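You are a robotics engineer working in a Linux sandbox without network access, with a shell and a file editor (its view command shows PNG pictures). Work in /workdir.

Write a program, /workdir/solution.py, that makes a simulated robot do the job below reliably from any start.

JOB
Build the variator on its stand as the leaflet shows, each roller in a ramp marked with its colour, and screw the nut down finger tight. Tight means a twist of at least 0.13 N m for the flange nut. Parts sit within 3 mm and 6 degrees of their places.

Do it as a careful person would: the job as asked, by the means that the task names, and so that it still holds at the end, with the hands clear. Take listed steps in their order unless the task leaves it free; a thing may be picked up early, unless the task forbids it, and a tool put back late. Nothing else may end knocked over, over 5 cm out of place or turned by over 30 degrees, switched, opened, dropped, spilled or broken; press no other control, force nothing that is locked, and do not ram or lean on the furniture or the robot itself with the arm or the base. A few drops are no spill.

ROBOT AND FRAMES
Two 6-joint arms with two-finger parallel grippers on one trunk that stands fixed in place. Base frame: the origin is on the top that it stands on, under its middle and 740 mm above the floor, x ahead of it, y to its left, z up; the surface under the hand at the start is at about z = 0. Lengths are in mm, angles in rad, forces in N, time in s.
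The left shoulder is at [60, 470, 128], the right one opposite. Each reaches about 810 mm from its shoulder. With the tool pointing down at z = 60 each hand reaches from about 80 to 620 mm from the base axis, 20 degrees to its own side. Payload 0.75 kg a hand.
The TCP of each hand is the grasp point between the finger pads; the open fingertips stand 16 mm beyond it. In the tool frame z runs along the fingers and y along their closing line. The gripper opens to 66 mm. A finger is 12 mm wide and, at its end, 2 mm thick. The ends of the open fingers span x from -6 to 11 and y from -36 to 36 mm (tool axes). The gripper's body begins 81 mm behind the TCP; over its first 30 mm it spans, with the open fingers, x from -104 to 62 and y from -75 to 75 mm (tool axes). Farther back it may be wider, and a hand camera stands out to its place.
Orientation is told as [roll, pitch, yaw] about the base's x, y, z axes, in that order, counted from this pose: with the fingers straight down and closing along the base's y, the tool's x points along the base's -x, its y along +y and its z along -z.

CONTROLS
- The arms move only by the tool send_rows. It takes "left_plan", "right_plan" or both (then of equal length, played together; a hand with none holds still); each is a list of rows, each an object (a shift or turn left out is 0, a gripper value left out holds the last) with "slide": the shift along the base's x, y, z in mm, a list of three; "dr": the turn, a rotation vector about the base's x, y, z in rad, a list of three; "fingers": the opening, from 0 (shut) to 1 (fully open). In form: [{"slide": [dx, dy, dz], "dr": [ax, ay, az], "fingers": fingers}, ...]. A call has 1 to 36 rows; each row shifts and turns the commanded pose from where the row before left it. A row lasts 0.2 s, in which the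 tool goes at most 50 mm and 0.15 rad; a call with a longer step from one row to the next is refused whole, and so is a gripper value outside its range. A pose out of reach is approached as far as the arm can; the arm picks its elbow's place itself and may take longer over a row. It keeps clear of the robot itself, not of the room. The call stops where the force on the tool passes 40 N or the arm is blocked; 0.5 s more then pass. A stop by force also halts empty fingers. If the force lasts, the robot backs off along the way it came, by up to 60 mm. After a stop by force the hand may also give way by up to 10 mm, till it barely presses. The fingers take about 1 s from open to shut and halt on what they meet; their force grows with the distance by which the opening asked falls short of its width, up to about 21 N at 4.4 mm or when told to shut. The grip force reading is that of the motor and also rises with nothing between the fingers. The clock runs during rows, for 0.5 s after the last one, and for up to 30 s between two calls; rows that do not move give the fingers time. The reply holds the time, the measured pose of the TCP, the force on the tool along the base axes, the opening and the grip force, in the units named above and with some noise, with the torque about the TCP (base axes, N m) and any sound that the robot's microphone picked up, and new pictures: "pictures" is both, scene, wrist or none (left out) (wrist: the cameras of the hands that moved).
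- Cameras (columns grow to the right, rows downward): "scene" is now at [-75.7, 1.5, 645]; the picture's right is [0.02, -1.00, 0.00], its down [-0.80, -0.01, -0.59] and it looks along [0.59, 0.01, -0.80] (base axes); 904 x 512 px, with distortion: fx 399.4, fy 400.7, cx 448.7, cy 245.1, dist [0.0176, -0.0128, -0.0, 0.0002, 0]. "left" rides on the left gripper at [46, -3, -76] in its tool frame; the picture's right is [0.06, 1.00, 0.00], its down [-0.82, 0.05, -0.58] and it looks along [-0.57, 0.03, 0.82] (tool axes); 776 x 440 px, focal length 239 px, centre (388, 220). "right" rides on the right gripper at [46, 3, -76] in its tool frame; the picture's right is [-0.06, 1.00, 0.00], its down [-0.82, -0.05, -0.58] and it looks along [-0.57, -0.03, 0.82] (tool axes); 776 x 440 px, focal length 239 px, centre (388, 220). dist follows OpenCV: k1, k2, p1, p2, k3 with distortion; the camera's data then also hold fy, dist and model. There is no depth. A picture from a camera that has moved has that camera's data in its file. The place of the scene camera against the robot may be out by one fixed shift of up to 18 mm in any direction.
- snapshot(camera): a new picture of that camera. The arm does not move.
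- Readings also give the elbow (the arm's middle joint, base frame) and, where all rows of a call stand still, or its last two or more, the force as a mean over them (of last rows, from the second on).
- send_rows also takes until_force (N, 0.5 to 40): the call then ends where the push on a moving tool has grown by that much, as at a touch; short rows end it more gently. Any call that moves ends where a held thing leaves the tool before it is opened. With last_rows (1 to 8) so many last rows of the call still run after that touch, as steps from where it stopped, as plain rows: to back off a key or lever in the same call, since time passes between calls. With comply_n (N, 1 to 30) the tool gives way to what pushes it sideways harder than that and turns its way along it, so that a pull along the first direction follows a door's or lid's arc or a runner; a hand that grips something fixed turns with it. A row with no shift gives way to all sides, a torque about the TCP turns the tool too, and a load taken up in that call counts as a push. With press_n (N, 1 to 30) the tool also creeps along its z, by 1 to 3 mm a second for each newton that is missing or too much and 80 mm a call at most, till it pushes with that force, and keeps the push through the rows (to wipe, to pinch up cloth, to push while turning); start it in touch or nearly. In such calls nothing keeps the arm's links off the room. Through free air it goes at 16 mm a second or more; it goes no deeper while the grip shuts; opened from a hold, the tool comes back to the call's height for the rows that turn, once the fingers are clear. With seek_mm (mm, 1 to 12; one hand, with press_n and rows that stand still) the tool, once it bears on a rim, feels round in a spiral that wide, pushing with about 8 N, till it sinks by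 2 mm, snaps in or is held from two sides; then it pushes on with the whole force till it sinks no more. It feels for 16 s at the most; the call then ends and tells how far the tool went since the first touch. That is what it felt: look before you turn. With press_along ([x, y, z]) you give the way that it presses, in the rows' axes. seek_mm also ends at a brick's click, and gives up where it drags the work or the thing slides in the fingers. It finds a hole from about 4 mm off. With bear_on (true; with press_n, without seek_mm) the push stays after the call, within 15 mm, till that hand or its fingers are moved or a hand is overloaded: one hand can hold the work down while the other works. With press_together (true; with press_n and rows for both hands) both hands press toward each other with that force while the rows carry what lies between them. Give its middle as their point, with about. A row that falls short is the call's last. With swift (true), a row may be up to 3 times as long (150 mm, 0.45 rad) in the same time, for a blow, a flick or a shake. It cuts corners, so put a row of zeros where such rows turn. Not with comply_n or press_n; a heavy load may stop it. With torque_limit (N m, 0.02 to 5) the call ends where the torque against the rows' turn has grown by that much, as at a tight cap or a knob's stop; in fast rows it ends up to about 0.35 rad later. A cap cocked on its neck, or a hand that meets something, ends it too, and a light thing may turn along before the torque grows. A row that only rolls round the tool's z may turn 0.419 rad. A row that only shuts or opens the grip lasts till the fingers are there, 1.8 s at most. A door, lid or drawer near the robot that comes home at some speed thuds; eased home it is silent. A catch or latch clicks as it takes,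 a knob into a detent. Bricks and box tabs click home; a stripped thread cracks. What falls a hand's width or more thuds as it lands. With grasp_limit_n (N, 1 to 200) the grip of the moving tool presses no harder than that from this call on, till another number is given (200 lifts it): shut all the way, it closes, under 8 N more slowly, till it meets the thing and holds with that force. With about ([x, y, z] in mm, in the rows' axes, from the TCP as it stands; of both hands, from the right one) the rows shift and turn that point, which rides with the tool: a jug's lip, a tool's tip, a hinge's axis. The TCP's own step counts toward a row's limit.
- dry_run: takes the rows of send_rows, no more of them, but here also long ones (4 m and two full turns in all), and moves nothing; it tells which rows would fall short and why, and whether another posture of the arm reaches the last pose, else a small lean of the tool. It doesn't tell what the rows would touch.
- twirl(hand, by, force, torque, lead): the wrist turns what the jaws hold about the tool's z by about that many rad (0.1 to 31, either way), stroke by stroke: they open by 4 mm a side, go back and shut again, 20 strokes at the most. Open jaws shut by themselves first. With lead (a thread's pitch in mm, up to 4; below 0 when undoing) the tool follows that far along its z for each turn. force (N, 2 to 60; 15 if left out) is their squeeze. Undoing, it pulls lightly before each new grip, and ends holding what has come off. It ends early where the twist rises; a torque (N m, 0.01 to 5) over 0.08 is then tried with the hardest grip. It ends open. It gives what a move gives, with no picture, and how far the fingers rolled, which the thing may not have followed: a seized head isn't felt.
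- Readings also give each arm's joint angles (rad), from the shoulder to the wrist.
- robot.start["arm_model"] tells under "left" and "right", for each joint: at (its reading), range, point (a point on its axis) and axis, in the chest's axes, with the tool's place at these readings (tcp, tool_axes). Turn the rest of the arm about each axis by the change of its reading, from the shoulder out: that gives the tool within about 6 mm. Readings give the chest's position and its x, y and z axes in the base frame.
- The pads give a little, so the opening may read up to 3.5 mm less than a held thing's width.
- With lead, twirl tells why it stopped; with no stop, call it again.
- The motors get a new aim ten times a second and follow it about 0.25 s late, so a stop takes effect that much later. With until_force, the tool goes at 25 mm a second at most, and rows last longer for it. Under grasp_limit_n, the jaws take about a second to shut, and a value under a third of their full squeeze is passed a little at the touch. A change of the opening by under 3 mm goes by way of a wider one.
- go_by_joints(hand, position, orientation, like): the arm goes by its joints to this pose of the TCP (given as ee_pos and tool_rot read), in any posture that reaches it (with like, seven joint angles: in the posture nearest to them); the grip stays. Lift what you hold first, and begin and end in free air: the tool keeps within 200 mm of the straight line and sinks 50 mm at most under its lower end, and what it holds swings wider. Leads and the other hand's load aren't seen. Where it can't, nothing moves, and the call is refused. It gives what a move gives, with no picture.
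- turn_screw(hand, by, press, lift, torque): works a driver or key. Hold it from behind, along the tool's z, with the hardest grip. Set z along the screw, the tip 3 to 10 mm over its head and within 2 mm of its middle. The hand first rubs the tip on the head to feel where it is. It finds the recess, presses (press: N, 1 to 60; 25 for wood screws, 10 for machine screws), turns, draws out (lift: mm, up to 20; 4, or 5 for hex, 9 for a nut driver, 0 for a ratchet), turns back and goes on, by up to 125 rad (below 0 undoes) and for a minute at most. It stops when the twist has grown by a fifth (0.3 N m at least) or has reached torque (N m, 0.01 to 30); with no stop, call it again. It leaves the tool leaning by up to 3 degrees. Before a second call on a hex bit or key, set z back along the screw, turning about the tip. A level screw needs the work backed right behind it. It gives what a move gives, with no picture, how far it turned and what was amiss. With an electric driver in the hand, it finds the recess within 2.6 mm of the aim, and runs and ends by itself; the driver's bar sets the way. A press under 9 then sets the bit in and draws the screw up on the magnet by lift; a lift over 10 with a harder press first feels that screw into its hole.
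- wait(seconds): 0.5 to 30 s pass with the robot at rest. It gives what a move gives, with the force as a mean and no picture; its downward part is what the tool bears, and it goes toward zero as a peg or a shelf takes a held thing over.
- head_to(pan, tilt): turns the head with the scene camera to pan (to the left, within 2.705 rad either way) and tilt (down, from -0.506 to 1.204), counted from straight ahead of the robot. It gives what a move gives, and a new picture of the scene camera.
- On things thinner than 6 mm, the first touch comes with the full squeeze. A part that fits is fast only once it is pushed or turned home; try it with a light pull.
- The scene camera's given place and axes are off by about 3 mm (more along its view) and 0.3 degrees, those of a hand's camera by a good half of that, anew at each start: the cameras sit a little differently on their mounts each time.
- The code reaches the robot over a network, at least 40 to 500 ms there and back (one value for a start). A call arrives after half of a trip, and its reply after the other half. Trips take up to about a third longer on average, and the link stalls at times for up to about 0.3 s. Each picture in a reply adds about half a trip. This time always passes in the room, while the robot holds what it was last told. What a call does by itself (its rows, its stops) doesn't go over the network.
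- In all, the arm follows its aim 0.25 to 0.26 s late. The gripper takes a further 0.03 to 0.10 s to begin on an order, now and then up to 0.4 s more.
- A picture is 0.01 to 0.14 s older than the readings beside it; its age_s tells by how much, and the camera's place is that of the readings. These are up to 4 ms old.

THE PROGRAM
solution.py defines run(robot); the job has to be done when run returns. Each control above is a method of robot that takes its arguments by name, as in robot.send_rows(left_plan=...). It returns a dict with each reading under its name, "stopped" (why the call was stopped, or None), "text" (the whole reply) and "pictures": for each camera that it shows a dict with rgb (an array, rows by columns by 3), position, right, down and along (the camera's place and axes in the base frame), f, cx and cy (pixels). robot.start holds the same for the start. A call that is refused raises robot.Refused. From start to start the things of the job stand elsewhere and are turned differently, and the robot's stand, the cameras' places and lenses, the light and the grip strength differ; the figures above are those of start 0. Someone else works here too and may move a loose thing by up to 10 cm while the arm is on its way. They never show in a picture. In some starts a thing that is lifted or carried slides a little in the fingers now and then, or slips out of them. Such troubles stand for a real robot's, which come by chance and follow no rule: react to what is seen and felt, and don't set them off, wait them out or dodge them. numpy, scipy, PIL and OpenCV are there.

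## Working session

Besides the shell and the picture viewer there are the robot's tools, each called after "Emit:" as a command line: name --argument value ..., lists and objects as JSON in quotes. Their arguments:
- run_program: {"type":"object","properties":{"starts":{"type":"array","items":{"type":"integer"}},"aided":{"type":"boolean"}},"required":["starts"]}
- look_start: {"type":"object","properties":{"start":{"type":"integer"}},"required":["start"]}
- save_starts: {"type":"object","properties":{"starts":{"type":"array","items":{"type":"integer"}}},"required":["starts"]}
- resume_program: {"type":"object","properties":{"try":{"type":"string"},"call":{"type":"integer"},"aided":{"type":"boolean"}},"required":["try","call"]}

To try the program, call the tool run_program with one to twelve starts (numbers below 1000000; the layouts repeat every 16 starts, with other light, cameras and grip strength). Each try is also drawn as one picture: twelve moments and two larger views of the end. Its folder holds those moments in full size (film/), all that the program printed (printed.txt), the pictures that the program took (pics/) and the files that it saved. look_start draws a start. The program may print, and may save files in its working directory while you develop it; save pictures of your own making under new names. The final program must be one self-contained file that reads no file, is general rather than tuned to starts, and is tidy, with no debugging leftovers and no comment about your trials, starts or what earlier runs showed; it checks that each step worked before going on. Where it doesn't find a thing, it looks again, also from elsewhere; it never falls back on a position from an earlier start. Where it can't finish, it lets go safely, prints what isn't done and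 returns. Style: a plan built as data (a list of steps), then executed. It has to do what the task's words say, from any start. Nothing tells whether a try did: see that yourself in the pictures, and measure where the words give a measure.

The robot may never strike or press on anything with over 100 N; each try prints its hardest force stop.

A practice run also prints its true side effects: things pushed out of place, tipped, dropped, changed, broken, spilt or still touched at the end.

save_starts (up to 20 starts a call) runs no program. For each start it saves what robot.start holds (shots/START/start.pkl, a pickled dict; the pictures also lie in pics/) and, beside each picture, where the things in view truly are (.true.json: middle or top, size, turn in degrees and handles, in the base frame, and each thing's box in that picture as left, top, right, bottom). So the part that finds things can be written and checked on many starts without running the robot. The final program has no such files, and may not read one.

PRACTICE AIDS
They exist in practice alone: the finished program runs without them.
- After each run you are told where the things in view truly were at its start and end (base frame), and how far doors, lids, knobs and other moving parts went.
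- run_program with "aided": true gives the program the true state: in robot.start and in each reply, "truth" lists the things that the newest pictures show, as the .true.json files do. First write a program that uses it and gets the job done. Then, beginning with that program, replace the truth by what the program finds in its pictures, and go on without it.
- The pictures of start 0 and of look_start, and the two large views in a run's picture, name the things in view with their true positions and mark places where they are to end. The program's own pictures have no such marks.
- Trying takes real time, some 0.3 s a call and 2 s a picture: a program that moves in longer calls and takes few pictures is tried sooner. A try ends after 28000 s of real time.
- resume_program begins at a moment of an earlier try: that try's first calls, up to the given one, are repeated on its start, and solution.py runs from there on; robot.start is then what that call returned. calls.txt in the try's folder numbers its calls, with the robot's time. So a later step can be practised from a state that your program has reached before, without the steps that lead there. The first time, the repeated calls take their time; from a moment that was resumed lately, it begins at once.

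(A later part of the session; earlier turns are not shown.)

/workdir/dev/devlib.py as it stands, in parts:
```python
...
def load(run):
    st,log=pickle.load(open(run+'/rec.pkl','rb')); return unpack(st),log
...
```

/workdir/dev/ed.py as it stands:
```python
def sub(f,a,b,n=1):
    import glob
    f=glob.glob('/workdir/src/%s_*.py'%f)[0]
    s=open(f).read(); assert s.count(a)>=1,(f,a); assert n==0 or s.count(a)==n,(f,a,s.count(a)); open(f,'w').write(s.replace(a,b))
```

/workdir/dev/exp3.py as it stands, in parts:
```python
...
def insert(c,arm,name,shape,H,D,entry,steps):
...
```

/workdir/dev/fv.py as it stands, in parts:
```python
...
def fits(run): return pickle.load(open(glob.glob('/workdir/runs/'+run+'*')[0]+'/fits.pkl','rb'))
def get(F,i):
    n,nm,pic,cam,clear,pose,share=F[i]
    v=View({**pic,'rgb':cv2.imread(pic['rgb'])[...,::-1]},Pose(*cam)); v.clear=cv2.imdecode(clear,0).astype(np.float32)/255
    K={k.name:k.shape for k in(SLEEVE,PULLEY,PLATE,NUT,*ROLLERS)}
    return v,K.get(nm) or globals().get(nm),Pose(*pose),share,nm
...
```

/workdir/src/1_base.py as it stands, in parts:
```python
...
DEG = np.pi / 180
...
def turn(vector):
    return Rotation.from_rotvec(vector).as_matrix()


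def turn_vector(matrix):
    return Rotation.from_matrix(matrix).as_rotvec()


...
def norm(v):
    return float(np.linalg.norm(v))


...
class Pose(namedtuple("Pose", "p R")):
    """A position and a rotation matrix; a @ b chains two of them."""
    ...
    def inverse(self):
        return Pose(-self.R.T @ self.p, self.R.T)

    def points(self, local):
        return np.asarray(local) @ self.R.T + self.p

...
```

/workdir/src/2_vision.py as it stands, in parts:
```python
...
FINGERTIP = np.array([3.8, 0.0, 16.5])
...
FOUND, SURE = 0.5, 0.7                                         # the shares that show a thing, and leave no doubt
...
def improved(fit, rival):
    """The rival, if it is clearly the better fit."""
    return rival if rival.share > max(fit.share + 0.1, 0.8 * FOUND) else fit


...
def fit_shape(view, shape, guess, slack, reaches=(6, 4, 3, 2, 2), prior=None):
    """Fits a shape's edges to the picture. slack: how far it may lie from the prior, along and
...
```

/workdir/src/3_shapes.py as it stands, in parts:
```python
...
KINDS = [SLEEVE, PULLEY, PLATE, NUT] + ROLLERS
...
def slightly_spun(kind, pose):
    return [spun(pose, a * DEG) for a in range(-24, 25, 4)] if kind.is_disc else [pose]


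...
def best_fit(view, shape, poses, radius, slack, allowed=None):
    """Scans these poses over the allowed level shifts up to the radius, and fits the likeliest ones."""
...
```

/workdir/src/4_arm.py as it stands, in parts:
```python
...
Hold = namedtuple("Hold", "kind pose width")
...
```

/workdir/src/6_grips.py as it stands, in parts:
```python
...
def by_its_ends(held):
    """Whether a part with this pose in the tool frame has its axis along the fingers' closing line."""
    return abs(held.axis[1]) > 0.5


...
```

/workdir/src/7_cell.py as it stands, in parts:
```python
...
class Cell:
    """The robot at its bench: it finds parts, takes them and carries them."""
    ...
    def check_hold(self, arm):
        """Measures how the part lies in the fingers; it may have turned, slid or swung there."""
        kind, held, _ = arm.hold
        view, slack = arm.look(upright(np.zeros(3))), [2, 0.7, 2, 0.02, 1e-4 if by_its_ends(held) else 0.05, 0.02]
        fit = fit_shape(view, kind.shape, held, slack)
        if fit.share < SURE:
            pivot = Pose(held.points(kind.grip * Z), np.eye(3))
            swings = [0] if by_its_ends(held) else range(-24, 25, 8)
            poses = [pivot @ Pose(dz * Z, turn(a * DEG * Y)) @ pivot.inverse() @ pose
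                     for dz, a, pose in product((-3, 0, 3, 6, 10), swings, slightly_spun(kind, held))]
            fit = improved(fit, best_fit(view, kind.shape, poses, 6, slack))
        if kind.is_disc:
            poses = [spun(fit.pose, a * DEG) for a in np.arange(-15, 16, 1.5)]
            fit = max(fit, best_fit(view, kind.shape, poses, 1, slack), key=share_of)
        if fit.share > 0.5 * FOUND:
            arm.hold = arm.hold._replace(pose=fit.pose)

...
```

```bash
cd /workdir && cat src/8_job.py
```

```text
# ---------------------------------------------------------------- building the variator

LEAFLET_SPIN = -88 * DEG                                       # the leaflet has a red ramp on the right
THIRD = 120 * DEG
RAMP_ENTRY, RAMP_REST, RAMP_HEIGHT = 29.5, 27.6, 16.4          # a roller's middle in the pulley's frame
STROKE = 2.6                                                   # the last joint swings this far each way
TIGHT = 0.13                                                   # N m


class Builder(Cell):
    """The steps of the job. Each has a check that goes by what the right hand sees or feels."""

    def __init__(self, robot):
        super().__init__(robot)
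        self.first_looks = cycle(HEAD_POSES)
        self.twist = 0.0

    def on_stand(self, height, spin=0.0):
        """A pose on the stand's axis, turned by the spin against the uppermost thing on it."""
        return self.landmark.pose @ upright((height - self.landmark.seat) * Z, spin)

    def take_bearings(self, view):
        """Measures the uppermost thing on the stand anew; False if the view should show it and doesn't."""
        shape, pose, _ = self.landmark
        fit = fit_shape(view, shape, pose, [1.5, 1.5, 1, 0.004, 0.004, 0.05], (6, 6, 4, 3, 2, 2))
        if fit.count <= 40:
            return True
        if fit.share < 0.8 * FOUND:
            poses = [spun(pose, a * DEG) for a in range(-12, 13, 3)]
            fit = best_fit(view, shape, poses, 12, [5, 5, 1, 0.004, 0.004, 0.05])
        if fit.share < 0.8 * FOUND:
            return False
        self.landmark = self.landmark._replace(pose=upright(fit.pose.p, fit.pose.yaw))
        return True

    def view_past_load(self, arm):
        view = arm.look()
        for radius, top, _ in arm.hold.kind.body:
            view.hide((arm.pose @ arm.hold.pose).points(cylinder(radius, top)))
        return view

    def view_stand(self, spot, lean=0.0):
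        """Looks at a spot on the stand, turning the wrist no more than need be."""
        arm = self.right
        self.call_up(arm)
        swivel = np.clip(wrap(yaw_of(arm.pose) - arm.bearing(spot)), -1.6, 1.6) if lean == 0 else 0.0
        tool = self.planner.viewpoint(arm, spot, 55, swivel, lean)
        if tool is None:
            raise Failed("the right hand cannot look at the stand")
        self.travel(arm, tool, FULL_OPENING, look=True)
        return arm.look()

    def handiest(self, seats):
        """Of these equal poses for the held part, the one that turns the wrist least."""
        arm = self.right
        return min(seats, key=lambda seat: abs(wrap(yaw_of(seat @ arm.hold.pose.inverse()) - arm.bearing(seat.p))))

    # -- fitting a part

    def gap(self, seat):
        """How far the held part is above this pose."""
        return float(((self.right.pose @ self.right.hold.pose).p - seat.p)[2])

    def steer(self, part, **manner):
        self.right.move(part @ self.right.hold.pose.inverse(), **manner)

    def feel_in(self, seat, gap):
        """Circles with a light push until the part, which has met an edge, sinks."""
        arm = self.right
        spin = 2.5 * DEG if arm.hold.kind is PLATE else 0.0
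        for radius in (0.8, 1.6, 2.6):
            for a in np.arange(7) * 60 * DEG:
                R = turn(spin * np.cos(3 * a) * radius * Z) @ seat.R
                self.steer(Pose(seat.p + radius * toward(a) + (gap - 5) * Z, R), pace=1.5, free=False)
                if self.gap(seat) < gap - 2.5:
                    return
        raise Failed(f"the {arm.hold.kind.name} does not go in")

    def lower(self, seat, end):
        """Lowers the held part stage by stage to this height over its seat; below 0 it is pressed on."""
        enough = max(end, 0) + 2.8
        for _ in range(20):
            gap = self.gap(seat)
            aim = gap - 8 if gap > enough + 6 else end
            self.steer(seat.shifted(aim * Z), pace=4.0, free=False)
            if self.gap(seat) > max(aim + 4, enough):
                self.check_hold(self.right)
            if self.gap(seat) > max(aim + 4, enough):
                self.feel_in(seat, self.gap(seat))
            elif aim == end:
                return
        raise Failed(f"the {self.right.hold.kind.name} does not reach its seat")

    def line_up(self, seat_of, entry):
        """Brings the held part in line with its seat, just above an edge that it has to pass."""
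        arm = self.right
        self.check_hold(arm)
        self.take_bearings(self.view_past_load(arm))
        above = seat_of().shifted((entry + 3) * Z)
        self.steer(above, pace=6.0)
        arm.settle(above @ arm.hold.pose.inverse())

    def fit_in(self, seat_of, push=3.0):
        """Brings the held part to its seat; where it does not go in, it is drawn back and lined up anew."""
        arm = self.right
        first, *later = arm.hold.kind.entries
        for attempt in range(3):
            self.travel(arm, seat_of().shifted((first + 12) * Z) @ arm.hold.pose.inverse(), look=True)
            if attempt == 0 and not self.take_bearings(self.view_past_load(arm)):
                self.survey()
                continue
            try:
                self.line_up(seat_of, first)
                for entry in later:
                    self.lower(seat_of(), entry + 4)
                    self.line_up(seat_of, entry)
                self.lower(seat_of(), -push)
                self.astray = self.bench.stand.p
                return
            except Failed:
                if not arm.hold:
                    raise
                self.steer(seat_of().shifted((first + 12) * Z), pace=5.0, free=False)
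        raise Failed(f"the {arm.hold.kind.name} does not go in")

    def mount(self, kind):
        """Slides the sleeve, the pulley or the ramp plate down the shaft."""
        self.fetch(kind)
        spins = np.arange(0, 2 * np.pi, 10 * DEG if kind is SLEEVE else THIRD)
        if kind is PULLEY:
            spins += LEAFLET_SPIN - self.landmark.pose.yaw
        spin = self.handiest([self.on_stand(kind.seat, a) for a in spins]).yaw - self.landmark.pose.yaw
        self.fit_in(lambda: self.on_stand(kind.seat, spin))
        self.let_go(self.right, 13, 25)

    def tick_off(self, kind):
        self.loose.remove(kind)
        self.astray = None

    def is_mounted(self, kind):
        view = self.view_stand(self.on_stand(PLATE.seat).p, 0.3)
        spins = [0] if kind is SLEEVE else range(0, 120, 6)
        seats = [self.on_stand(kind.seat, a * DEG) for a in spins]
        fit = best_fit(view, kind.shape, seats, 2, [1, 1, 3, 0.02, 0.02, 0.1])
        if fit.share < FOUND or abs(fit.pose.p[2] - seats[0].p[2]) > 2.5:
            return False
        spin = wrap(fit.pose.yaw - self.landmark.pose.yaw, THIRD)
        if kind is PLATE and abs(spin) > 4 * DEG:
            return False
        if kind is SLEEVE:
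            self.landmark = self.landmark._replace(shape=sleeved_stand)
        else:
            shape = pulley if kind is PULLEY else covered_pulley
            self.landmark = Landmark(shape, self.on_stand(kind.seat, spin), kind.seat)
        self.take_bearings(view)
        self.tick_off(kind)
        self.bench.laid.clear()
        self.bench.built += [(radius, kind.seat + top, bore) for radius, top, bore in kind.body]
        return True

    # -- the rollers

    def in_ramp(self, ramp, radius):
        """Where a roller's middle is in this ramp, with x pointing outward; ramps count from a red one."""
        return self.on_stand(PULLEY.seat + RAMP_HEIGHT, ramp * 60 * DEG) @ upright(radius * X)

    def lay_roller(self, kind, ramp):
        self.fetch(kind)
        arm = self.right
        about_face = abs(wrap(self.in_ramp(ramp, 0).yaw - arm.bearing(self.bench.stand.p))) > np.pi / 2

        def seat_of():
            """Between the ramp's walls, as deep as it goes with the fingertips above them."""
            middle = self.in_ramp(ramp, RAMP_ENTRY)
            tips = RAMP_HEIGHT + middle_of(kind, arm.hold.pose)[2] - FINGERTIP[2]
            R = tool_turn(middle.yaw + about_face * np.pi) @ arm.hold.pose.R
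            return Pose(middle.p + max(WALL_TOP + 1.8 - tips, 0) * Z - kind.height / 2 * R[:, 2], R)

        self.fit_in(seat_of, push=0.0)
        self.let_go(arm, 9, 25)

    def is_laid(self, kind, ramp):
        """The roller's colour has to show in the ramp: with its outline, or else from two sides."""
        for lean in (0.0, 0.35):
            view = self.view_stand(self.in_ramp(ramp, RAMP_REST).p, lean)
            self.take_bearings(view)
            middle = self.in_ramp(ramp, RAMP_REST)
            hue = view.hue(middle.points(disc(3.5, 1) + 6 * Z)) * (1 if kind is RED_ROLLER else -1)
            if np.percentile(hue, 25) < 0.08:
                return False
            seat = middle @ Pose(-kind.height / 2 * Y, turn(-np.pi / 2 * X))
            fit = best_fit(view, kind.shape, [seat], 4, [3, 3, 1, 0.03, 0.03, 0.1])
            if fit.share > FOUND and np.all(abs(middle.inverse().points(middle_of(kind, fit.pose))) < [4, 3.5, 2.5]):
                break
        self.tick_off(kind)
        self.bench.laid.append(seat)
        return True

    # -- the nut

    def see_nut(self, view):
        """The nut on the shaft, where its steel covers the brass of the plate's hub, or None."""
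        heights = np.arange(NUT.seat, SHAFT_TOP, 2.0)
        poses = [self.on_stand(height, a * DEG) for height in heights for a in range(0, 60, 10)]
        fit = best_fit(view, nut, poses, 1, [0.5, 0.5, 3, 0.01, 0.01, 0.2])
        flange, around = (np.median(view.warmth(fit.pose.points(ring(radius, z, ANY, 24).points)))
                          for radius, z in ((10, 3), (24, -12)))
        return fit.pose if fit.share > 0.8 * FOUND and flange < around - 0.15 else None

    def start_nut(self):
        """Sets the nut on the shaft's end and gives it its first turns."""
        self.fetch(NUT)
        arm, rest = self.right, SHAFT_TOP - NUT.entries[0]
        spin = self.handiest([self.on_stand(rest, a * DEG) for a in range(0, 360, 10)]).yaw - self.landmark.pose.yaw
        self.fit_in(lambda: self.on_stand(rest, spin))
        arm.relax(down=8.0)
        arm.roll(STROKE + 0.2 - arm.order[5], 0.12, torque_limit=0.25)
        arm.relax()
        arm.set_fingers(30)

    def nut_is_on(self):
        view = self.view_stand(self.on_stand(NUT.seat).p)
        self.take_bearings(view)
        if self.see_nut(view) is None:
            return False
        self.tick_off(NUT)
        return True

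    def grip_nut(self):
        """Takes the nut by two flats, with the wrist wound back; gives its height over its seat."""
        arm = self.right
        if norm(flat(arm.pose.p - self.landmark.pose.p)) > 4 or arm.pose.tilt < np.pi - 0.1 or arm.pose.p[2] > 110:
            above = Pose(self.on_stand(SHAFT_TOP + 32).p, tool_turn(arm.bearing(self.bench.stand.p) + 1.5))
            self.travel(arm, above, 32)
        arm.roll(-STROKE - arm.order[5], 0.41, look=True)
        view = arm.look()
        self.take_bearings(view)
        pose = self.see_nut(view)
        if pose is None:
            self.loose, self.astray = [NUT], self.bench.stand.p
            raise Failed("the nut is not seen on the shaft")
        yaw = yaw_of(arm.pose)
        yaw += wrap(pose.yaw + np.pi / 2 - yaw + 0.2, 60 * DEG) - 0.2
        for over_flange in (2.2, 4.2):
            tool = Pose(pose.p + (NUT.body[0][1] + over_flange + FINGERTIP[2]) * Z, tool_turn(yaw))
            arm.move(tool, pace=6.0)
            arm.settle(tool, 0.9)
            if arm.close_on(NUT.width, 13):
                return pose.p[2] - self.on_stand(NUT.seat).p[2]
        raise Failed("the fingers did not close well on the nut")

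    def stroke(self, step, idle):
        """Turns the held nut until the wrist is at its end or the twist rises; tells whether it rose.
        idle collects the twist that is read while the nut runs freely."""
        arm, end = self.right, STROKE + 0.15
        for _ in range(int(np.ceil((end - arm.order[5]) / 2.0))):
            stopped = arm.roll(min(end - arm.order[5], 2.0), step, torque_limit=0.2)
            if arm.width < NUT.width - 5:
                return False
            if stopped or arm.twist > np.median(idle) + 0.14:
                return True
            idle.append(arm.twist)
        return False

    def snug(self, idle):
        """Twists the seated nut a little at a time; the mean of three readings counts as its twist."""
        arm, readings = self.right, []
        while len(readings) < 8 and self.twist < 2 * TIGHT and arm.order[5] < arm.limits[5, 1] - 0.08:
            arm.roll(0.03, 0.015)
            readings.append(arm.twist - np.median(idle))
            self.twist = max(self.twist, sum(readings[-3:]) / 3)

    def tighten_nut(self):
        """Screws the nut down stroke by stroke; where it binds above its seat, it is first undone a little."""
        arm, idle, self.twist, snugged = self.right, [0.05], 0.0, 0
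        if NUT in self.loose and not self.nut_is_on():
            self.start_nut()
            self.nut_is_on()
        for _ in range(16):
            height = self.grip_nut()
            arm.relax(down=5.0 if height > 5 else 3.0)
            if self.stroke(0.14 if height > 2.5 else 0.07, idle):
                if height > 4.5:
                    arm.roll(max(-2.0, -STROKE - 0.2 - arm.order[5]), 0.14)
                else:
                    self.snug(idle)
                    snugged += 1
            arm.relax()
            arm.set_fingers(30)
            if self.twist > (1.35 if snugged < 3 else 1) * TIGHT:
                return arm.move(arm.pose.shifted(25 * Z), pace=10.0, free=False)
        raise Failed("the nut does not come tight")

    def nut_is_tight(self):
        view = self.view_stand(self.on_stand(NUT.seat).p, 0.45)
        self.take_bearings(view)
        pose = self.see_nut(view)
        return pose is not None and pose.p[2] < self.on_stand(NUT.seat + 1.8).p[2] and self.twist > TIGHT

    # -- beginning and end

    def get_ready(self):
        self.survey(next(self.first_looks))
        self.call_up(self.right)

    def is_ready(self):
        return len(self.right.sightings) >= 2

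    def clear_hands(self):
        for arm in self.arms:
            if arm.hold:
                self.put_aside(arm)
            self.park(arm)

    def hands_are_clear(self):
        return all(not arm.hold and arm.pose.p[2] > 150 for arm in self.arms)


# ---------------------------------------------------------------- the plan

Step = namedtuple("Step", "title action check arguments")

PLAN = [
    Step("find the stand and the parts", Builder.get_ready, Builder.is_ready, ()),
    Step("slide the sleeve onto the shaft", Builder.mount, Builder.is_mounted, (SLEEVE,)),
    Step("slide the pulley onto the sleeve", Builder.mount, Builder.is_mounted, (PULLEY,)),
    Step("lay the first red roller in a red ramp", Builder.lay_roller, Builder.is_laid, (RED_ROLLER, 0)),
    Step("lay the second red roller in a red ramp", Builder.lay_roller, Builder.is_laid, (RED_ROLLER, 2)),
    Step("lay the third red roller in a red ramp", Builder.lay_roller, Builder.is_laid, (RED_ROLLER, 4)),
    Step("lay the first green roller in a green ramp", Builder.lay_roller, Builder.is_laid, (GREEN_ROLLER, 1)),
    Step("lay the second green roller in a green ramp", Builder.lay_roller, Builder.is_laid, (GREEN_ROLLER, 3)),
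    Step("lay the third green roller in a green ramp", Builder.lay_roller, Builder.is_laid, (GREEN_ROLLER, 5)),
    Step("set the ramp plate on, its slides over the ribs", Builder.mount, Builder.is_mounted, (PLATE,)),
    Step("start the flange nut on the thread", Builder.start_nut, Builder.nut_is_on, ()),
    Step("screw the flange nut down finger tight", Builder.tighten_nut, Builder.nut_is_tight, ()),
    Step("take the hands clear", Builder.clear_hands, Builder.hands_are_clear, ()),
]
TRIES = 5


def carry_out(builder, step):
    """Tries a step until its check passes, and tells whether it did."""
    for _ in range(TRIES):
        try:
            step.action(builder, *step.arguments)
        except (Failed, builder.robot.Refused) as trouble:
            print(f"{step.title}: {trouble}")
        try:
            if not any(arm.hold for arm in builder.arms) and step.check(builder, *step.arguments):
                return True
        except (Failed, builder.robot.Refused) as trouble:
            print(f"checking '{step.title}': {trouble}")
    return False


def run(robot):
    builder = Builder(robot)
    for number, step in enumerate(PLAN):
        if not carry_out(builder, step):
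            carry_out(builder, PLAN[-1])
            print("Not done: " + "; ".join(step.title for step in PLAN[number:-1] or [step]))
            return
    print(f"The variator is built; the nut took {builder.twist:.2f} N m.")
```

```bash
cd /workdir && cat src/1_base.py src/4_arm.py; cat dev/fv.py dev/ed.py dev/build.sh dev/sum.sh
```

```text
"""Builds the variator on its stand: sleeve, pulley, red and green rollers, ramp plate, flange nut.

The scene camera gives the rough places of the parts. The hand cameras then fit edge models of
the parts and of the stand, and every grip and every fit is steered by those pictures. The right
hand assembles; the left one passes over what lies beyond the right one's reach.
Lengths are in mm and angles in rad; z = 0 is the table.
"""
from collections import namedtuple
from copy import copy
from itertools import cycle, islice, product

import cv2
import numpy as np
from scipy.ndimage import median_filter
from scipy.optimize import least_squares
from scipy.spatial.transform import Rotation

X, Y, Z = np.eye(3)
TOOL_DOWN = np.diag([-1.0, 1.0, -1.0])
DEG = np.pi / 180


class Failed(Exception):
    """A step could not be done."""


# ---------------------------------------------------------------- geometry

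def turn(vector):
    return Rotation.from_rotvec(vector).as_matrix()


def turn_vector(matrix):
    return Rotation.from_matrix(matrix).as_rotvec()


def unit(v):
    return v / np.maximum(np.linalg.norm(v, axis=-1, keepdims=True), 1e-12)


def norm(v):
    return float(np.linalg.norm(v))


def wrap(angle, period=2 * np.pi):
    return (angle + period / 2) % period - period / 2


def heading(v):
    return float(np.arctan2(v[1], v[0]))


def toward(angle):
    return np.array([np.cos(angle), np.sin(angle), 0.0])


def flat(v):
    return np.array([v[0], v[1], 0.0])


def swing(a, b):
    """The least turn that takes direction a to direction b."""
    axis = np.cross(a, b)
    if norm(axis) < 1e-9:
        axis = np.cross(a, X if abs(a[0]) < 0.9 else Y)
    return turn(unit(axis) * np.arctan2(norm(np.cross(a, b)), a @ b))


class Pose(namedtuple("Pose", "p R")):
    """A position and a rotation matrix; a @ b chains two of them."""

    def __matmul__(self, other):
        return Pose(self.p + self.R @ other.p, self.R @ other.R)

    def inverse(self):
        return Pose(-self.R.T @ self.p, self.R.T)

    def points(self, local):
        return np.asarray(local) @ self.R.T + self.p

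    def shifted(self, by):
        return Pose(self.p + by, self.R)

    def at_height(self, z):
        return Pose(flat(self.p) + z * Z, self.R)

    @property
    def axis(self):
        return self.R[:, 2]

    @property
    def tilt(self):
        return float(np.arccos(np.clip(self.R[2, 2], -1, 1)))

    @property
    def yaw(self):
        return float(np.arctan2(self.R[1, 0] - self.R[0, 1], self.R[0, 0] + self.R[1, 1]))


def upright(p, yaw=0.0):
    return Pose(np.array(p, float), turn(yaw * Z))


def spun(pose, angle):
    """The pose, turned about its own axis."""
    return Pose(pose.p, pose.R @ turn(angle * Z))


def tool_turn(yaw, lean=0.0):
    """The tool pointing down; a lean over 0 swings the fingertips away from the hand camera."""
    return turn(yaw * Z) @ turn(-lean * Y) @ TOOL_DOWN


# ---------------------------------------------------------------- the arms

FULL_OPENING = 66.0
MOST_ROWS = 36                                                 # in one call
REACH = 580.0                                                  # shoulder to wrist, elbow still bent
SHOULDER = np.eye(6)[1]
PLAY = np.array([2.0, 8.0, 6.5, 1.3, 3.5, 1.8]) * 1e-3         # friction holds the joints back by this
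PLAY_PER_MM, SAG_PER_MM = 22e-6, 55e-6                         # the shoulder's, for each mm of lever

# What a hand holds: the kind of part, its pose in the tool frame, and the opening that it takes.
Hold = namedtuple("Hold", "kind pose width")


class Arm:
    """One arm. Its poses are true ones: the readings corrected by what its camera has measured."""

    def __init__(self, cell, side):
        start = cell.robot.start
        model = start["arm_model"][side]
        chest = Pose(np.array(start["chest position"]), np.array(start["chest axes"]).T)
        self.cell, self.side = cell, side
        self.used = [i for i, axis in enumerate(model["axis"]) if any(axis)]
        self.rest = np.array(model["at"])[self.used]
        self.limits = np.array(model["range"])[self.used]
        self.pivots = chest.points(np.array(model["point"])[self.used])
        self.axes = unit(np.array(model["axis"])[self.used] @ chest.R.T)
        self.tool = chest @ Pose(np.array(model["tcp"]), turn(turn_vector(np.array(model["tool_axes"]).T)))
        self.shoulder = self.pivots[1]
        self.hand_length = norm(self.tool.p - self.pivots[4])
        self.errors = np.zeros(15)
        self.sightings = []
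        self.sense = np.zeros(6)                                # the way each joint last went
        self.offset = self.usual = np.zeros(6)                  # what the orders lacked lately, and on average
        self.hold = None
        self.read(start)
        self.order = self.q.copy()
        tool = self.chain(self.q)[0]
        if norm(turn_vector(tool.R @ TOOL_DOWN)) < 0.1:         # it was told to point straight down
            self.order = self.solve(Pose(tool.p, TOOL_DOWN), self.q)
        self.mount = tool.inverse() @ camera_of(start["pictures"][side])

    # -- kinematics

    def chain(self, q):
        """The tool's pose at these joint angles, and its Jacobian."""
        link, axes, pivots = Pose(np.zeros(3), np.eye(3)), [], []
        turns = turn(self.axes * (q - self.rest)[:, None])
        for axis, pivot, R in zip(self.axes, self.pivots, turns):
            axes.append(link.R @ axis)
            pivots.append(link.points(pivot))
            link = link @ Pose(pivot - R @ pivot, R)
        tool = link @ self.tool
        return tool, np.r_[np.cross(axes, tool.p - np.array(pivots)).T, np.array(axes).T]

    def solve(self, pose, q):
        """The joint angles near q that give this pose, or None."""
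        for _ in range(40):
            tool, jacobian = self.chain(q)
            miss = np.r_[pose.p - tool.p, turn_vector(pose.R @ tool.R.T)]
            step = np.linalg.lstsq(jacobian, miss, rcond=1e-7)[0]
            q = q + step * min(1.0, 0.3 / max(abs(step).max(), 1e-12))
            if abs(step).max() < 1e-6:
                return q
        return None

    def true_pose(self, q, errors=None):
        """errors: six joint offsets, the base's shift, and the tool's shift and turn."""
        e = self.errors if errors is None else errors
        return (self.chain(q + e[:6])[0] @ Pose(e[9:12], turn(e[12:]))).shifted(e[6:9])

    def joints_for(self, pose, seed=None):
        """The readings at which the tool truly has this pose; None if it is out of reach."""
        e = self.errors
        plain = pose.shifted(-e[6:9]) @ Pose(e[9:12], turn(e[12:])).inverse()
        wrist = plain.p - self.hand_length * plain.axis - self.shoulder
        if norm(wrist) > REACH + 14:
            return None
        if seed is None:
            bearing = heading(wrist) * self.axes[0, 2]
            roll = wrap(heading(wrist) - heading(plain.R[:, 1]) + np.pi / 2) * (self.axes[5] @ self.tool.axis)
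            seed = np.array([bearing, 0.2, 1.3, 0.0, 1.5, roll])
        q = self.solve(plain, seed + e[:6])
        if q is None:
            return None
        q = q - e[:6]
        inside = np.all((q > self.limits[:, 0] + 0.03) & (q < self.limits[:, 1] - 0.03))
        return q if inside else None

    def stretch(self, pose):
        """How far from the shoulder the wrist is with the tool at this pose."""
        return norm(pose.p - self.errors[6:9] - self.hand_length * pose.axis - self.shoulder)

    def reaches(self, *poses):
        """Whether the arm takes these poses with room to spare in its joints."""
        if not all(220 < self.stretch(pose) < REACH for pose in poses):
            return False
        low, high = self.limits.T
        return all(q is not None and q[4] > 0.35 and np.all((q > low + 0.1) & (q < high - 0.1))
                   for q in map(self.joints_for, poses))

    def within_reach(self, pose):
        """The pose, drawn in toward the shoulder as far as need be."""
        for by in range(0, 200, 5):
            drawn = pose.shifted(-by * toward(self.bearing(pose.p)))
            if self.stretch(drawn) <= REACH:
                return drawn
        raise Failed(f"the {self.side} hand cannot reach {pose.p.round()}")

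    def bearing(self, point):
        return heading(point - self.shoulder)

    def read(self, reply):
        angles = Rotation.from_euler("xyz", reply[self.side + "_tool_rot"])
        told = Pose(np.array(reply[self.side + "_ee_pos"], float), angles.as_matrix() @ TOOL_DOWN)
        rough = np.array(reply[self.side + "_joint angles"])[self.used]
        exact = self.solve(told, rough)
        self.q = exact if exact is not None and abs(exact - rough).max() < 0.02 else rough
        self.width = reply[self.side + "_width"]
        self.twist = abs(np.dot(reply[self.side + "_wrist_torque"], told.axis))
        self.picture = reply["pictures"].get(self.side) if reply.get("pictures") else None

    @property
    def pose(self):
        return self.true_pose(self.q)

    def calibrate(self, camera):
        """Learns the arm's errors from one more true pose of its camera."""
        self.sightings.append((self.q.copy(), camera))
        spread = np.r_[np.array([1, 0.5, 0.7, 3, 3, 4]) * DEG, [12, 12, 3], [1, 1, 1], np.full(3, 0.2 * DEG)]

        def misses(errors):
            found = [(self.true_pose(q, errors), seen @ self.mount.inverse()) for q, seen in self.sightings]
            return np.concatenate([errors / spread] + [
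                np.r_[(a.p - b.p) / 0.4, turn_vector(a.R @ b.R.T) / (0.12 * DEG)] for a, b in found])

        self.errors = least_squares(misses, self.errors, x_scale=spread).x

    # -- moving

    def track(self, goals, pace):
        """Joint angles along straight lines through the goals, a row apart."""
        track = [self.q]
        for goal in goals:
            first, begin = track[-1], self.true_pose(track[-1])
            last = self.joints_for(goal)
            if last is None:
                raise Failed(f"the {self.side} hand cannot reach {goal.p.round()}")
            turning = max(norm(turn_vector(goal.R @ begin.R.T)), abs(last - first)[3:].max())
            rows = int(np.ceil(max(norm(goal.p - begin.p) / pace, turning / 0.12, 1)))
            for t in np.arange(1, rows) / rows:
                between = first + t * (last - first)
                wanted = Pose(begin.p + t * (goal.p - begin.p), self.true_pose(between).R)
                straight = self.joints_for(wanted, between)
                track.append(between if straight is None else straight)
            track.append(last)
        return np.array(track)

    def play_rows(self, rows, order, look=False, **limits):
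        """Plays rows that lead to this joint order, and tells why they were stopped, if they were."""
        self.order = order
        for first in range(0, len(rows), MOST_ROWS):
            plan = {self.side + "_plan": rows[first:first + MOST_ROWS]}
            pictures = "wrist" if look and first + MOST_ROWS >= len(rows) else "none"
            reply = self.cell.call("send_rows", pictures=pictures, **plan, **limits)
            stopped = reply["stopped"] or ("out of reach" if "out of reach" in reply["text"] else None)
            if stopped:
                self.order = self.resting_order()
                break
        if self.hold and self.width < self.hold.width - 5:
            lost, self.hold = self.hold, None
            self.cell.astray = middle_of(lost.kind, self.pose @ lost.pose)
            raise Failed(f"the {lost.kind.name} slipped out of the {self.side} hand")
        return stopped

    def send(self, orders, opening=None, look=False):
        """Plays these joint orders as rows."""
        rows, poses = [], [self.chain(q)[0] for q in [self.order] + list(orders)]
        for a, b in zip(poses, poses[1:]):
            slide, dr = b.p - a.p, turn_vector(b.R @ a.R.T)
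            parts = int(max(norm(slide) / 49, norm(dr) / 0.147)) + 1
            rows += [{"slide": (slide / parts).tolist(), "dr": (dr / parts).tolist()} for _ in range(parts)]
        if opening is not None:
            rows[0]["fingers"] = opening / FULL_OPENING
        stopped = self.play_rows(rows, orders[-1], look)
        if stopped:
            raise Failed(f"the {self.side} hand was stopped: {stopped}")

    def roll(self, by, step, look=False, **limits):
        """Turns the last joint alone, and tells whether a limit stopped it."""
        count = max(int(np.ceil(abs(by) / step)), 1)
        row = {"dr": (self.chain(self.order)[0].axis * by / count).tolist()}
        self.sense[5] = np.sign(by)
        return bool(self.play_rows([row] * count, self.order + by * np.eye(6)[5], look, **limits))

    def order_for(self, q):
        """The order that brings the joints to q against the arm's weight and their friction."""
        lever = norm(flat(self.chain(q)[0].p - self.shoulder)) * SHOULDER
        return q + self.offset - SAG_PER_MM * lever + self.sense * (PLAY + PLAY_PER_MM * lever)

    def resting_order(self):
        """The order that holds the arm where it is, pushing no way; a stop leaves it with this one."""
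        self.sense, self.offset = np.zeros(6), self.usual
        return self.order_for(self.q)

    def move(self, *goals, pace=35.0, opening=None, look=False, free=True):
        """Goes through these poses. Where a free move, which touches nothing, falls short, the
        orders that follow make up for it."""
        track = self.track(goals, pace)
        steps = np.diff(track, axis=0) * (np.ptp(track, axis=0) > 6e-4)
        orders = []
        for q, step in zip(track, np.r_[steps[:1], steps]):
            self.sense = np.where(step == 0, self.sense, np.sign(step))
            orders.append(self.order_for(q))
        overstretched = self.stretch(self.pose) > REACH + 10
        self.send(orders[overstretched:] + orders[-1:], opening, look)
        if free:
            self.offset = self.offset + 0.7 * np.clip(track[-1] - self.q, -0.02, 0.02)
            self.usual = self.usual + 0.15 * (self.offset - self.usual)

    def settle(self, goal, within=0.6):
        """Goes to a pose and corrects until the readings agree with it."""
        for _ in range(6):
            miss = goal.p - self.pose.p
            if norm(miss * [1, 1, 0.5]) < within and norm(turn_vector(goal.R @ self.pose.R.T)) < within * DEG:
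                break
            self.move(goal, pace=12.0)

    def relax(self, down=0.0):
        """Stops pushing against whatever the hand touches, but for aiming this far down. The wrist
        takes no part in that, as it would push sideways."""
        sinking = np.linalg.solve(self.chain(self.q)[1], np.r_[-down * Z, np.zeros(3)])
        self.send([self.resting_order() + np.r_[sinking[:3], np.zeros(3)]])

    def set_fingers(self, opening):
        self.hold = None
        self.play_rows([{"fingers": opening / FULL_OPENING}], self.order)

    def close_on(self, width, spare):
        """Shuts the fingers and tells whether they met a thing of this width; if not they open again."""
        self.set_fingers(0)
        if abs(self.width - width + 0.7) < 2.5:
            return True
        self.set_fingers(width + spare)
        return False

    def look(self, tool=None):
        """The hand camera's view, in the frame in which the tool has this pose."""
        if self.picture is None:
            self.picture = self.cell.robot.snapshot(camera=self.side)["pictures"][self.side]
        tool = tool or self.pose
        view = View(self.picture, tool @ self.mount)
        view.hide_fingers(tool, self.width)
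        return view
# view recorded fits: python dev/fv.py run idx...
import sys; sys.path.insert(0,'dev')
from devlib import *
def fits(run): return pickle.load(open(glob.glob('/workdir/runs/'+run+'*')[0]+'/fits.pkl','rb'))
def get(F,i):
    n,nm,pic,cam,clear,pose,share=F[i]
    v=View({**pic,'rgb':cv2.imread(pic['rgb'])[...,::-1]},Pose(*cam)); v.clear=cv2.imdecode(clear,0).astype(np.float32)/255
    K={k.name:k.shape for k in(SLEEVE,PULLEY,PLATE,NUT,*ROLLERS)}
    return v,K.get(nm) or globals().get(nm),Pose(*pose),share,nm
if __name__=='__main__':
    ims=[]
    for a in sys.argv[1:]:
        if '_' in a: F=fits(a); continue
        v,sh,P,share,nm=get(F,int(a.rstrip('f')))
        ims.append(overlay(v,[(sh,P)],size=int(os.environ.get('S',300)),box=(0,0,776,440) if a.endswith('f') else None,text='%s %s %.2f'%(a,nm,share)))
    save(ims,int(os.environ.get('C',5)))
def sub(f,a,b,n=1):
    import glob
    f=glob.glob('/workdir/src/%s_*.py'%f)[0]
    s=open(f).read(); assert s.count(a)>=1,(f,a); assert n==0 or s.count(a)==n,(f,a,s.count(a)); open(f,'w').write(s.replace(a,b))
#!/bin/sh
cd /workdir; cat src/*.py dev/hooks.py "$@" > solution.py; python -c "import solution" && wc -l solution.py; rm -rf __pycache__
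#!/bin/sh
for d in /workdir/runs/$1*; do echo "== ${d##*/} feel_in:$(grep -c 'feel_in \[' $d/out.txt) grips:$(grep -c 'grip_nut ->' $d/out.txt) surveys:$(grep -c 'survey ->' $d/out.txt) $(tail -2 $d/out.txt | tr '\n' ' ' | cut -c1-110)"; grep -E "FAILED|STOPPED|SOUND|Traceback|Error|-> False" $d/out.txt | grep -v "torque grew" | awk '{k=$1 $3; if(k!=p)print; p=k}' | cut -c1-110 | head -${2:-8}; done
```

```bash
cd /workdir && python - <<'E'
import sys; sys.path.insert(0,'dev')
from ed import sub
sub(7,'''        fit = fit_shape(view, kind.shape, held, slack)
        if fit.share < SURE:
            pivot = Pose(held.points(kind.grip * Z), np.eye(3))
            swings = [0] if by_its_ends(held) else range(-24, 25, 8)
            poses = [pivot @ Pose(dz * Z, turn(a * DEG * Y)) @ pivot.inverse() @ pose
                     for dz, a, pose in product((-3, 0, 3, 6, 10), swings, slightly_spun(kind, held))]
            fit = improved(fit, best_fit(view, kind.shape, poses, 6, slack))
''','''        fit = fit_shape(view, kind.shape, held, slack)
        if fit.share < FOUND:
            pivot = Pose(held.points(kind.grip * Z), np.eye(3))
            swings = [0] if by_its_ends(held) else range(-24, 25, 8)
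            poses = [pivot @ Pose(dz * Z, turn(a * DEG * Y)) @ pivot.inverse() @ pose
                     for dz, a, pose in product((-3, 0, 3, 6, 10), swings, slightly_spun(kind, held))]
            poses = [pose for pose in poses if between_fingers(kind, pose)] or [held]
            rival = best_fit(view, kind.shape, poses, 6, slack)
            fit = improved(fit, rival) if between_fingers(kind, rival.pose) else fit
''')
E
grep -n "def by_its_ends" -B3 -A14 src/*.py; cat dev/hooks.py | head -80
```

```text
src/6_grips.py-29-    return heading(tool.R[:, 1]) - np.pi / 2
src/6_grips.py-30-
src/6_grips.py-31-
src/6_grips.py:32:def by_its_ends(held):
src/6_grips.py-33-    """Whether a part with this pose in the tool frame has its axis along the fingers' closing line."""
src/6_grips.py-34-    return abs(held.axis[1]) > 0.5
src/6_grips.py-35-
src/6_grips.py-36-
src/6_grips.py-37-def width_of(kind, held):
src/6_grips.py-38-    return kind.height if by_its_ends(held) else kind.width
src/6_grips.py-39-
src/6_grips.py-40-
src/6_grips.py-41-def lies_as_fitted(kind, part):
src/6_grips.py-42-    return not stands(part) if kind in ROLLERS else part.axis[2] > 0.6
src/6_grips.py-43-
src/6_grips.py-44-
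src/6_grips.py-45-def grip_pose(kind, part, closing, lean):
src/6_grips.py-46-    """The tool's pose for holding a part with the fingers closing along this direction."""


# ======== development harness (not part of the final program)
import signal, pickle, traceback, glob, os, sys, time, functools
np.set_printoptions(precision=1,suppress=True,linewidth=200)
cv2.setNumThreads(1)
REPLAY=None
class Recorder:
    def __init__(s,robot):
        s.r=robot; s.Refused=getattr(robot,'Refused',KeyError); s.log=[]; s.t=0; s.old=[]; s.truth=[]
        if REPLAY:
            st,log=pickle.load(open(glob.glob('/workdir/runs/'+REPLAY[0]+'*')[0]+'/rec.pkl','rb')); s.st=st; s.start=s.unpack(st); s.old=log[:REPLAY[1]]
        else: s.start=robot.start; s.st=s.pack(s.start,'start')
    def pack(s,r,tag):
        r=dict(r); out={}
        for k,p in (r.get('pictures') or {}).items():
            f=os.path.abspath(f'rec/{tag}_{k}.png'); os.makedirs('rec',exist_ok=True); cv2.imwrite(f,p['rgb'][...,::-1],[cv2.IMWRITE_PNG_COMPRESSION,1]); out[k]={**p,'rgb':f}
        r['pictures']=out; return r
    def unpack(s,r):
        r=dict(r); r['pictures']={k:{**p,'rgb':cv2.imread(p['rgb'])[...,::-1].copy()} for k,p in r['pictures'].items()}; return r
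    def __getattr__(s,name):
        def f(**a):
            n=len(s.log); signal.setitimer(signal.ITIMER_PROF,240)
            if s.t>1800: raise SystemError('too long')
            if n<len(s.old):
                assert s.old[n][0]==name,(n,name,s.old[n][0]); s.log.append(s.old[n]); r=s.unpack(s.old[n][2])
                if n+1==len(s.old): print('---- live')
            else:
                r=getattr(s.r,name)(**a); s.log.append((name,a,s.pack(r,n+1)))
                if n%10==0: s.dump()
            s.t=r.get('t',s.t); s.last=r
            if r.get('truth'): s.truth=r['truth']
            if r.get('stopped'): say('STOPPED',r['stopped'])
            if r.get('sound'): say('SOUND',r['sound'])
            return r
        return f
    def dump(s): pickle.dump((s.st,s.log),open('rec.pkl','wb'))
REC=None; DEPTH=[0]; FITS=[]
def say(*a): print('%4d %3d'%(REC.t,len(REC.log)),'  '*DEPTH[0],*a,flush=True)
def show(x):
    if isinstance(x,Kind): return x.name
    if isinstance(x,Arm): return x.side
    if isinstance(x,Fit): return 'fit%s sh%.2f n%d'%(show(x.pose),x.share,x.count)
    if isinstance(x,Pose): return '%s<t%.0f y%.0f>'%(x.p,min(x.tilt,np.pi-x.tilt)/DEG,(yaw_of(x) if x.tilt>2 else x.yaw if x.tilt<1.2 else heading(x.axis))/DEG)
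    if isinstance(x,View) or callable(x): return ''
    if isinstance(x,(tuple,list)): return '('+' '.join(map(show,x))+')'
    if isinstance(x,float): return '%.2f'%x
    return str(x)
def traced(cls,name,after=None,quiet=False):
    f=getattr(cls,name)
    @functools.wraps(f)
    def g(self,*a,**k):
        if not quiet: say(name,*map(show,a))
        DEPTH[0]+=1
        try: r=f(self,*a,**k)
        except Failed as e: say('FAILED',e); raise
        finally: DEPTH[0]-=1
        if quiet or r is not None or after: say(name,"->",show(r) if r is not None and name!="roll" else "",after(self,*a) if after else '')
        return r
    setattr(cls,name,g); return g
def watched(name):
    f=globals()[name]
    def g(view,what,*a,**k):
        g0=getattr(watched,'inside',0); watched.inside=g0+1
        try: r=f(view,what,*a,**k)
        finally: watched.inside=g0
        if not g0 and view.rgb.shape[0]==440 and not (callable(what) and 'fingertips' in what.__qualname__ and r.share>.8):
            sh=what.shape if isinstance(what,Kind) else what; nm=what.name if isinstance(what,Kind) else next((k.name for k in ROLLERS if k.shape is sh),sh.__name__)
            pic=next(p['pictures'] for _,_,p in REC.log[::-1] if any(k!='scene' for k in p['pictures'])); pic=next(v for k,v in pic.items() if k!='scene')
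            FITS.append((len(REC.log),nm,pic,tuple(view.camera),cv2.imencode('.png',(view.clear*255).astype(np.uint8))[1],tuple(r.pose),r.share))
            g1=a[0][0] if name=='best_fit' else a[1] if name=='search' else a[0]
            say('#%d'%(len(FITS)-1),nm,show(r),'d',r.pose.p-(g1.p if isinstance(g1,Pose) else g1))
        return r
    globals()[name]=g
def truth(name): return [(t['centre'],t.get('yaw'),t.get('tilt')) for t in REC.truth if name in t['name']]
def instrument():
    global PLAN
    for n in('fit_shape','best_fit','search','search_askew'): watched(n)
    for n in('inspect','inspect_askew','pick','set_down','put_aside','feel_in','line_up'): traced(Builder,n)
    traced(Builder,'survey',lambda s,*a:' '.join(k[:3]+k[-2:]+':'+''.join('%d,%d;'%(p[0],p[1]) for p in v[:4]) for k,v in s.bench.spots.items()))
```

```bash
cd /workdir && python - <<'E'
import sys; sys.path.insert(0,'dev')
from ed import sub
sub(6,'''def width_of(kind, held):''','''def between_fingers(kind, held):
    """Whether a part with this pose in the tool frame lies deep enough for the fingers to hold it."""
    return held.points(kind.grip * Z)[2] - (kind.height - kind.grip) < FINGERTIP[2] - 1


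def width_of(kind, held):''')
E
sh dev/build.sh; cat dev/devlib.py | head -30; sed -n 80,120p dev/hooks.py; grep -n -E "#11[012]|#12[23]" runs/027_start127*/out.txt runs/027_start132*/out.txt
```

```text
1989 solution.py
import sys,glob,pickle,os,json
ns={}
SRC=sorted(glob.glob('/workdir/src/*.py'))
for f in SRC: exec(compile(open(f).read(),f,'exec'),globals())
np.set_printoptions(precision=2,suppress=True,linewidth=200)
def overlay(view,items,k=3,box=None,size=None,text=None,mask=True):
    im=np.clip(view.rgb,0,255)
    if mask: im=im*(0.6+0.4*view.clear[...,None])+(1-view.clear[...,None])*[0,0,40]
    im=np.clip(im,0,255).astype(np.uint8)
    px=[outline(view,s,p)[1] for s,p in items]
    if box is None:
        a=np.vstack(px); a=a[(a[:,0]>0)&(a[:,0]<im.shape[1])&(a[:,1]>0)&(a[:,1]<im.shape[0])]
        if len(a)==0: a=np.array([[0,0],[im.shape[1],im.shape[0]]])
        c=(a.min(0)+a.max(0))/2; h=max((a.max(0)-a.min(0)).max()/2+12,30); box=(int(c[0]-h),int(c[1]-h),int(c[0]+h),int(c[1]+h))
    x0,y0,x1,y1=box
    if size: k=size/(x1-x0)
    M=np.array([[k,0,(0.5-x0)*k-.5],[0,k,(0.5-y0)*k-.5]])
    im=cv2.warpAffine(im,M,(int((x1-x0)*k),int((y1-y0)*k)),flags=cv2.INTER_CUBIC)
    for n,p in enumerate(px):
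        for u in p@M[:,:2].T+M[:,2]:
            if np.all(abs(u)<1e4): cv2.circle(im,(int(u[0]*16),int(u[1]*16)),20,[(255,0,255),(0,255,255),(255,255,0),(0,0,255)][n%4],-1,cv2.LINE_AA,4)
    if text: cv2.putText(im,text,(4,16),0,0.5,(0,0,0),3); cv2.putText(im,text,(4,16),0,0.5,(255,255,255),1)
    return im
def save(ims,cols,name='/workdir/v/a.png'):
    h=max(i.shape[0] for i in ims); w=max(i.shape[1] for i in ims)
    W=np.zeros((h*((len(ims)+cols-1)//cols),w*cols,3),np.uint8)
    for n,i in enumerate(ims): W[(n//cols)*h:(n//cols)*h+i.shape[0],(n%cols)*w:(n%cols)*w+i.shape[1]]=i
    cv2.imwrite(name,W[...,::-1])
def read_pose(r,h): return Pose(np.array(r[h+'_ee_pos']),Rotation.from_euler('xyz',r[h+'_tool_rot']).as_matrix()@TOOL_DOWN)
def bundle(mk,par,free,views,poses,slack,iters=(3,2,2,2),verbose=True):
    traced(Builder,'survey',lambda s,*a:' '.join(k[:3]+k[-2:]+':'+''.join('%d,%d;'%(p[0],p[1]) for p in v[:4]) for k,v in s.bench.spots.items()))
    traced(Builder,'lower',lambda s,seat,end:'gap %.1f %s'%(s.gap(seat),truth(s.right.hold.kind.name.split()[-1]) if s.right.hold.kind not in ROLLERS else ''))
    traced(Builder,'grip_nut',lambda s:'w %.1f %s'%(s.right.width,truth('nut')),True)
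    traced(Planner,'transfer',quiet=True)
    traced(Arm,'calibrate',lambda s,c:'%s %s'%(s.errors[:6]/DEG,s.errors[6:12]),True)
    traced(Arm,'set_fingers',lambda s,o:'%s w %.1f'%(round(o),s.width),True)
    traced(Arm,'roll',lambda s,*a:'q %.2f lag %.3f twist %.2f z %.1f'%(s.q[5],s.order[5]-s.q[5],s.twist,s.pose.p[2]),True)
    traced(Arm,'settle',lambda s,g,*a:'%s'%(g.p-s.pose.p),True)
    new={}
    for st in PLAN:
        for f in(st.action,st.check):
            if f.__name__ not in new: new[f.__name__]=traced(Builder,f.__name__)
    PLAN=[st._replace(action=new[st.action.__name__],check=new[st.check.__name__]) for st in PLAN]
run0=run
def run(robot):
    global REC
    REC=Recorder(robot); out=sys.stdout; sys.stdout=open('out.txt','w'); t0=time.process_time()
    def hang(*a): raise SystemError('hang')
    signal.signal(signal.SIGPROF,hang); signal.setitimer(signal.ITIMER_PROF,240)
    try: instrument(); run0(REC)
    except Exception: traceback.print_exc(file=sys.stdout)
    signal.setitimer(signal.ITIMER_PROF,0); import resource; print('cpu %.0f mem %d'%(time.process_time()-t0,resource.getrusage(0).ru_maxrss//1000))
    sys.stdout.close(); sys.stdout=out; REC.dump(); pickle.dump(FITS,open('fits.pkl','wb'))
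runs/027_start127/out.txt:256: 364 212      #110 nut fit[234.  -22.7   8.7]<t1 y46> sh0.93 n71 d [-0.1  0.  -0.2]
runs/027_start127/out.txt:258: 367 214      #111 nut fit[ 0.1  0.  20.7]<t1 y87> sh0.49 n43 d [-1.2  0.  -0.6]
runs/027_start127/out.txt:259: 367 214      #112 nut fit[-4.8 -0.1 31.7]<t16 y87> sh0.70 n47 d [-3.  -0.1 14. ]
runs/027_start127/out.txt:295: 435 247      #122 covered_pulley fit[ 297.9 -115.9   52.8]<t0 y32> sh0.54 n238 d [ 0.   0.3 -0. ]
runs/027_start127/out.txt:296: 435 247      #123 nut fit[ 297.3 -115.9   80.6]<t0 y46> sh0.90 n70 d [-0.7 -0.   6. ]
runs/027_start132/out.txt:256: 378 226      #110 covered_pulley fit[297.5 -72.5  53.5]<t1 y32> sh0.76 n331 d [-0.1  0.4 10.3]
runs/027_start132/out.txt:257: 378 226      #111 covered_pulley fit[297.5 -72.5  53.5]<t1 y32> sh0.74 n331 d [-0. -0. -0.]
runs/027_start132/out.txt:259: 382 227      #112 covered_pulley fit[297.3 -72.6  53.3]<t0 y32> sh0.81 n304 d [-0.3  0.4 10.1]
runs/027_start132/out.txt:282: 423 249      #122 nut fit[ 1.5  0.2 22.7]<t0 y89> sh0.26 n47 d [0.4 0.2 0.5]
runs/027_start132/out.txt:283: 423 249      #123 nut fit[-2.9 -0.6 21.1]<t15 y89> sh0.53 n43 d [-0.9 -0.6  2.6]
```

```bash
cd /workdir && cat > dev/ch.py <<'E'
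import sys; sys.path.insert(0,'dev')
from fv import *
from multiprocessing import Pool
cv2.setNumThreads(1)
K={k.name:k for k in KINDS}
class A:
    def __init__(s,v,hold): s.v=v; s.hold=hold
    def look(s,t=None): return s.v
def one(d):
    out=[]
    try: F=pickle.load(open(d+'/fits.pkl','rb'))
    except Exception: return out
    last=None
    for i,f in enumerate(F):
        if f[1] in K and abs(f[3][0][2]+76)<8 and abs(f[3][0][0]-46)<8:
            if last==f[0]: continue
            last=f[0]
            if f[6]<0.55:
                v,sh,P,share,nm=get(F,i); a=A(v,Hold(K[nm],P,0)); Cell.check_hold(None,a); Q=a.hold.pose
                s2=fit_shape(v,sh,Q,[.1,.1,.1,1e-3,1e-3,1e-3],(2,2)).share
                out.append('%s #%d %s sh%.2f -> %.2f  %s d%s rot %.0f'%(d.split('/')[-1],i,nm,share,s2,P.p.round(1),(Q.p-P.p).round(1),norm(turn_vector(Q.R@P.R.T))/DEG))
    return out
if __name__=='__main__':
    ds=[d for r in sys.argv[1:] for d in sorted(glob.glob('runs/'+r+'*'))]
    with Pool(6) as p:
        for o in p.map(one,ds):
            for l in o: print(l)
E
nproc; timeout 550 python dev/ch.py 024 025 026 027 > v/ch.txt; wc -l v/ch.txt; grep nut v/ch.txt | cut -c1-120
```

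```text
2
32 v/ch.txt
```

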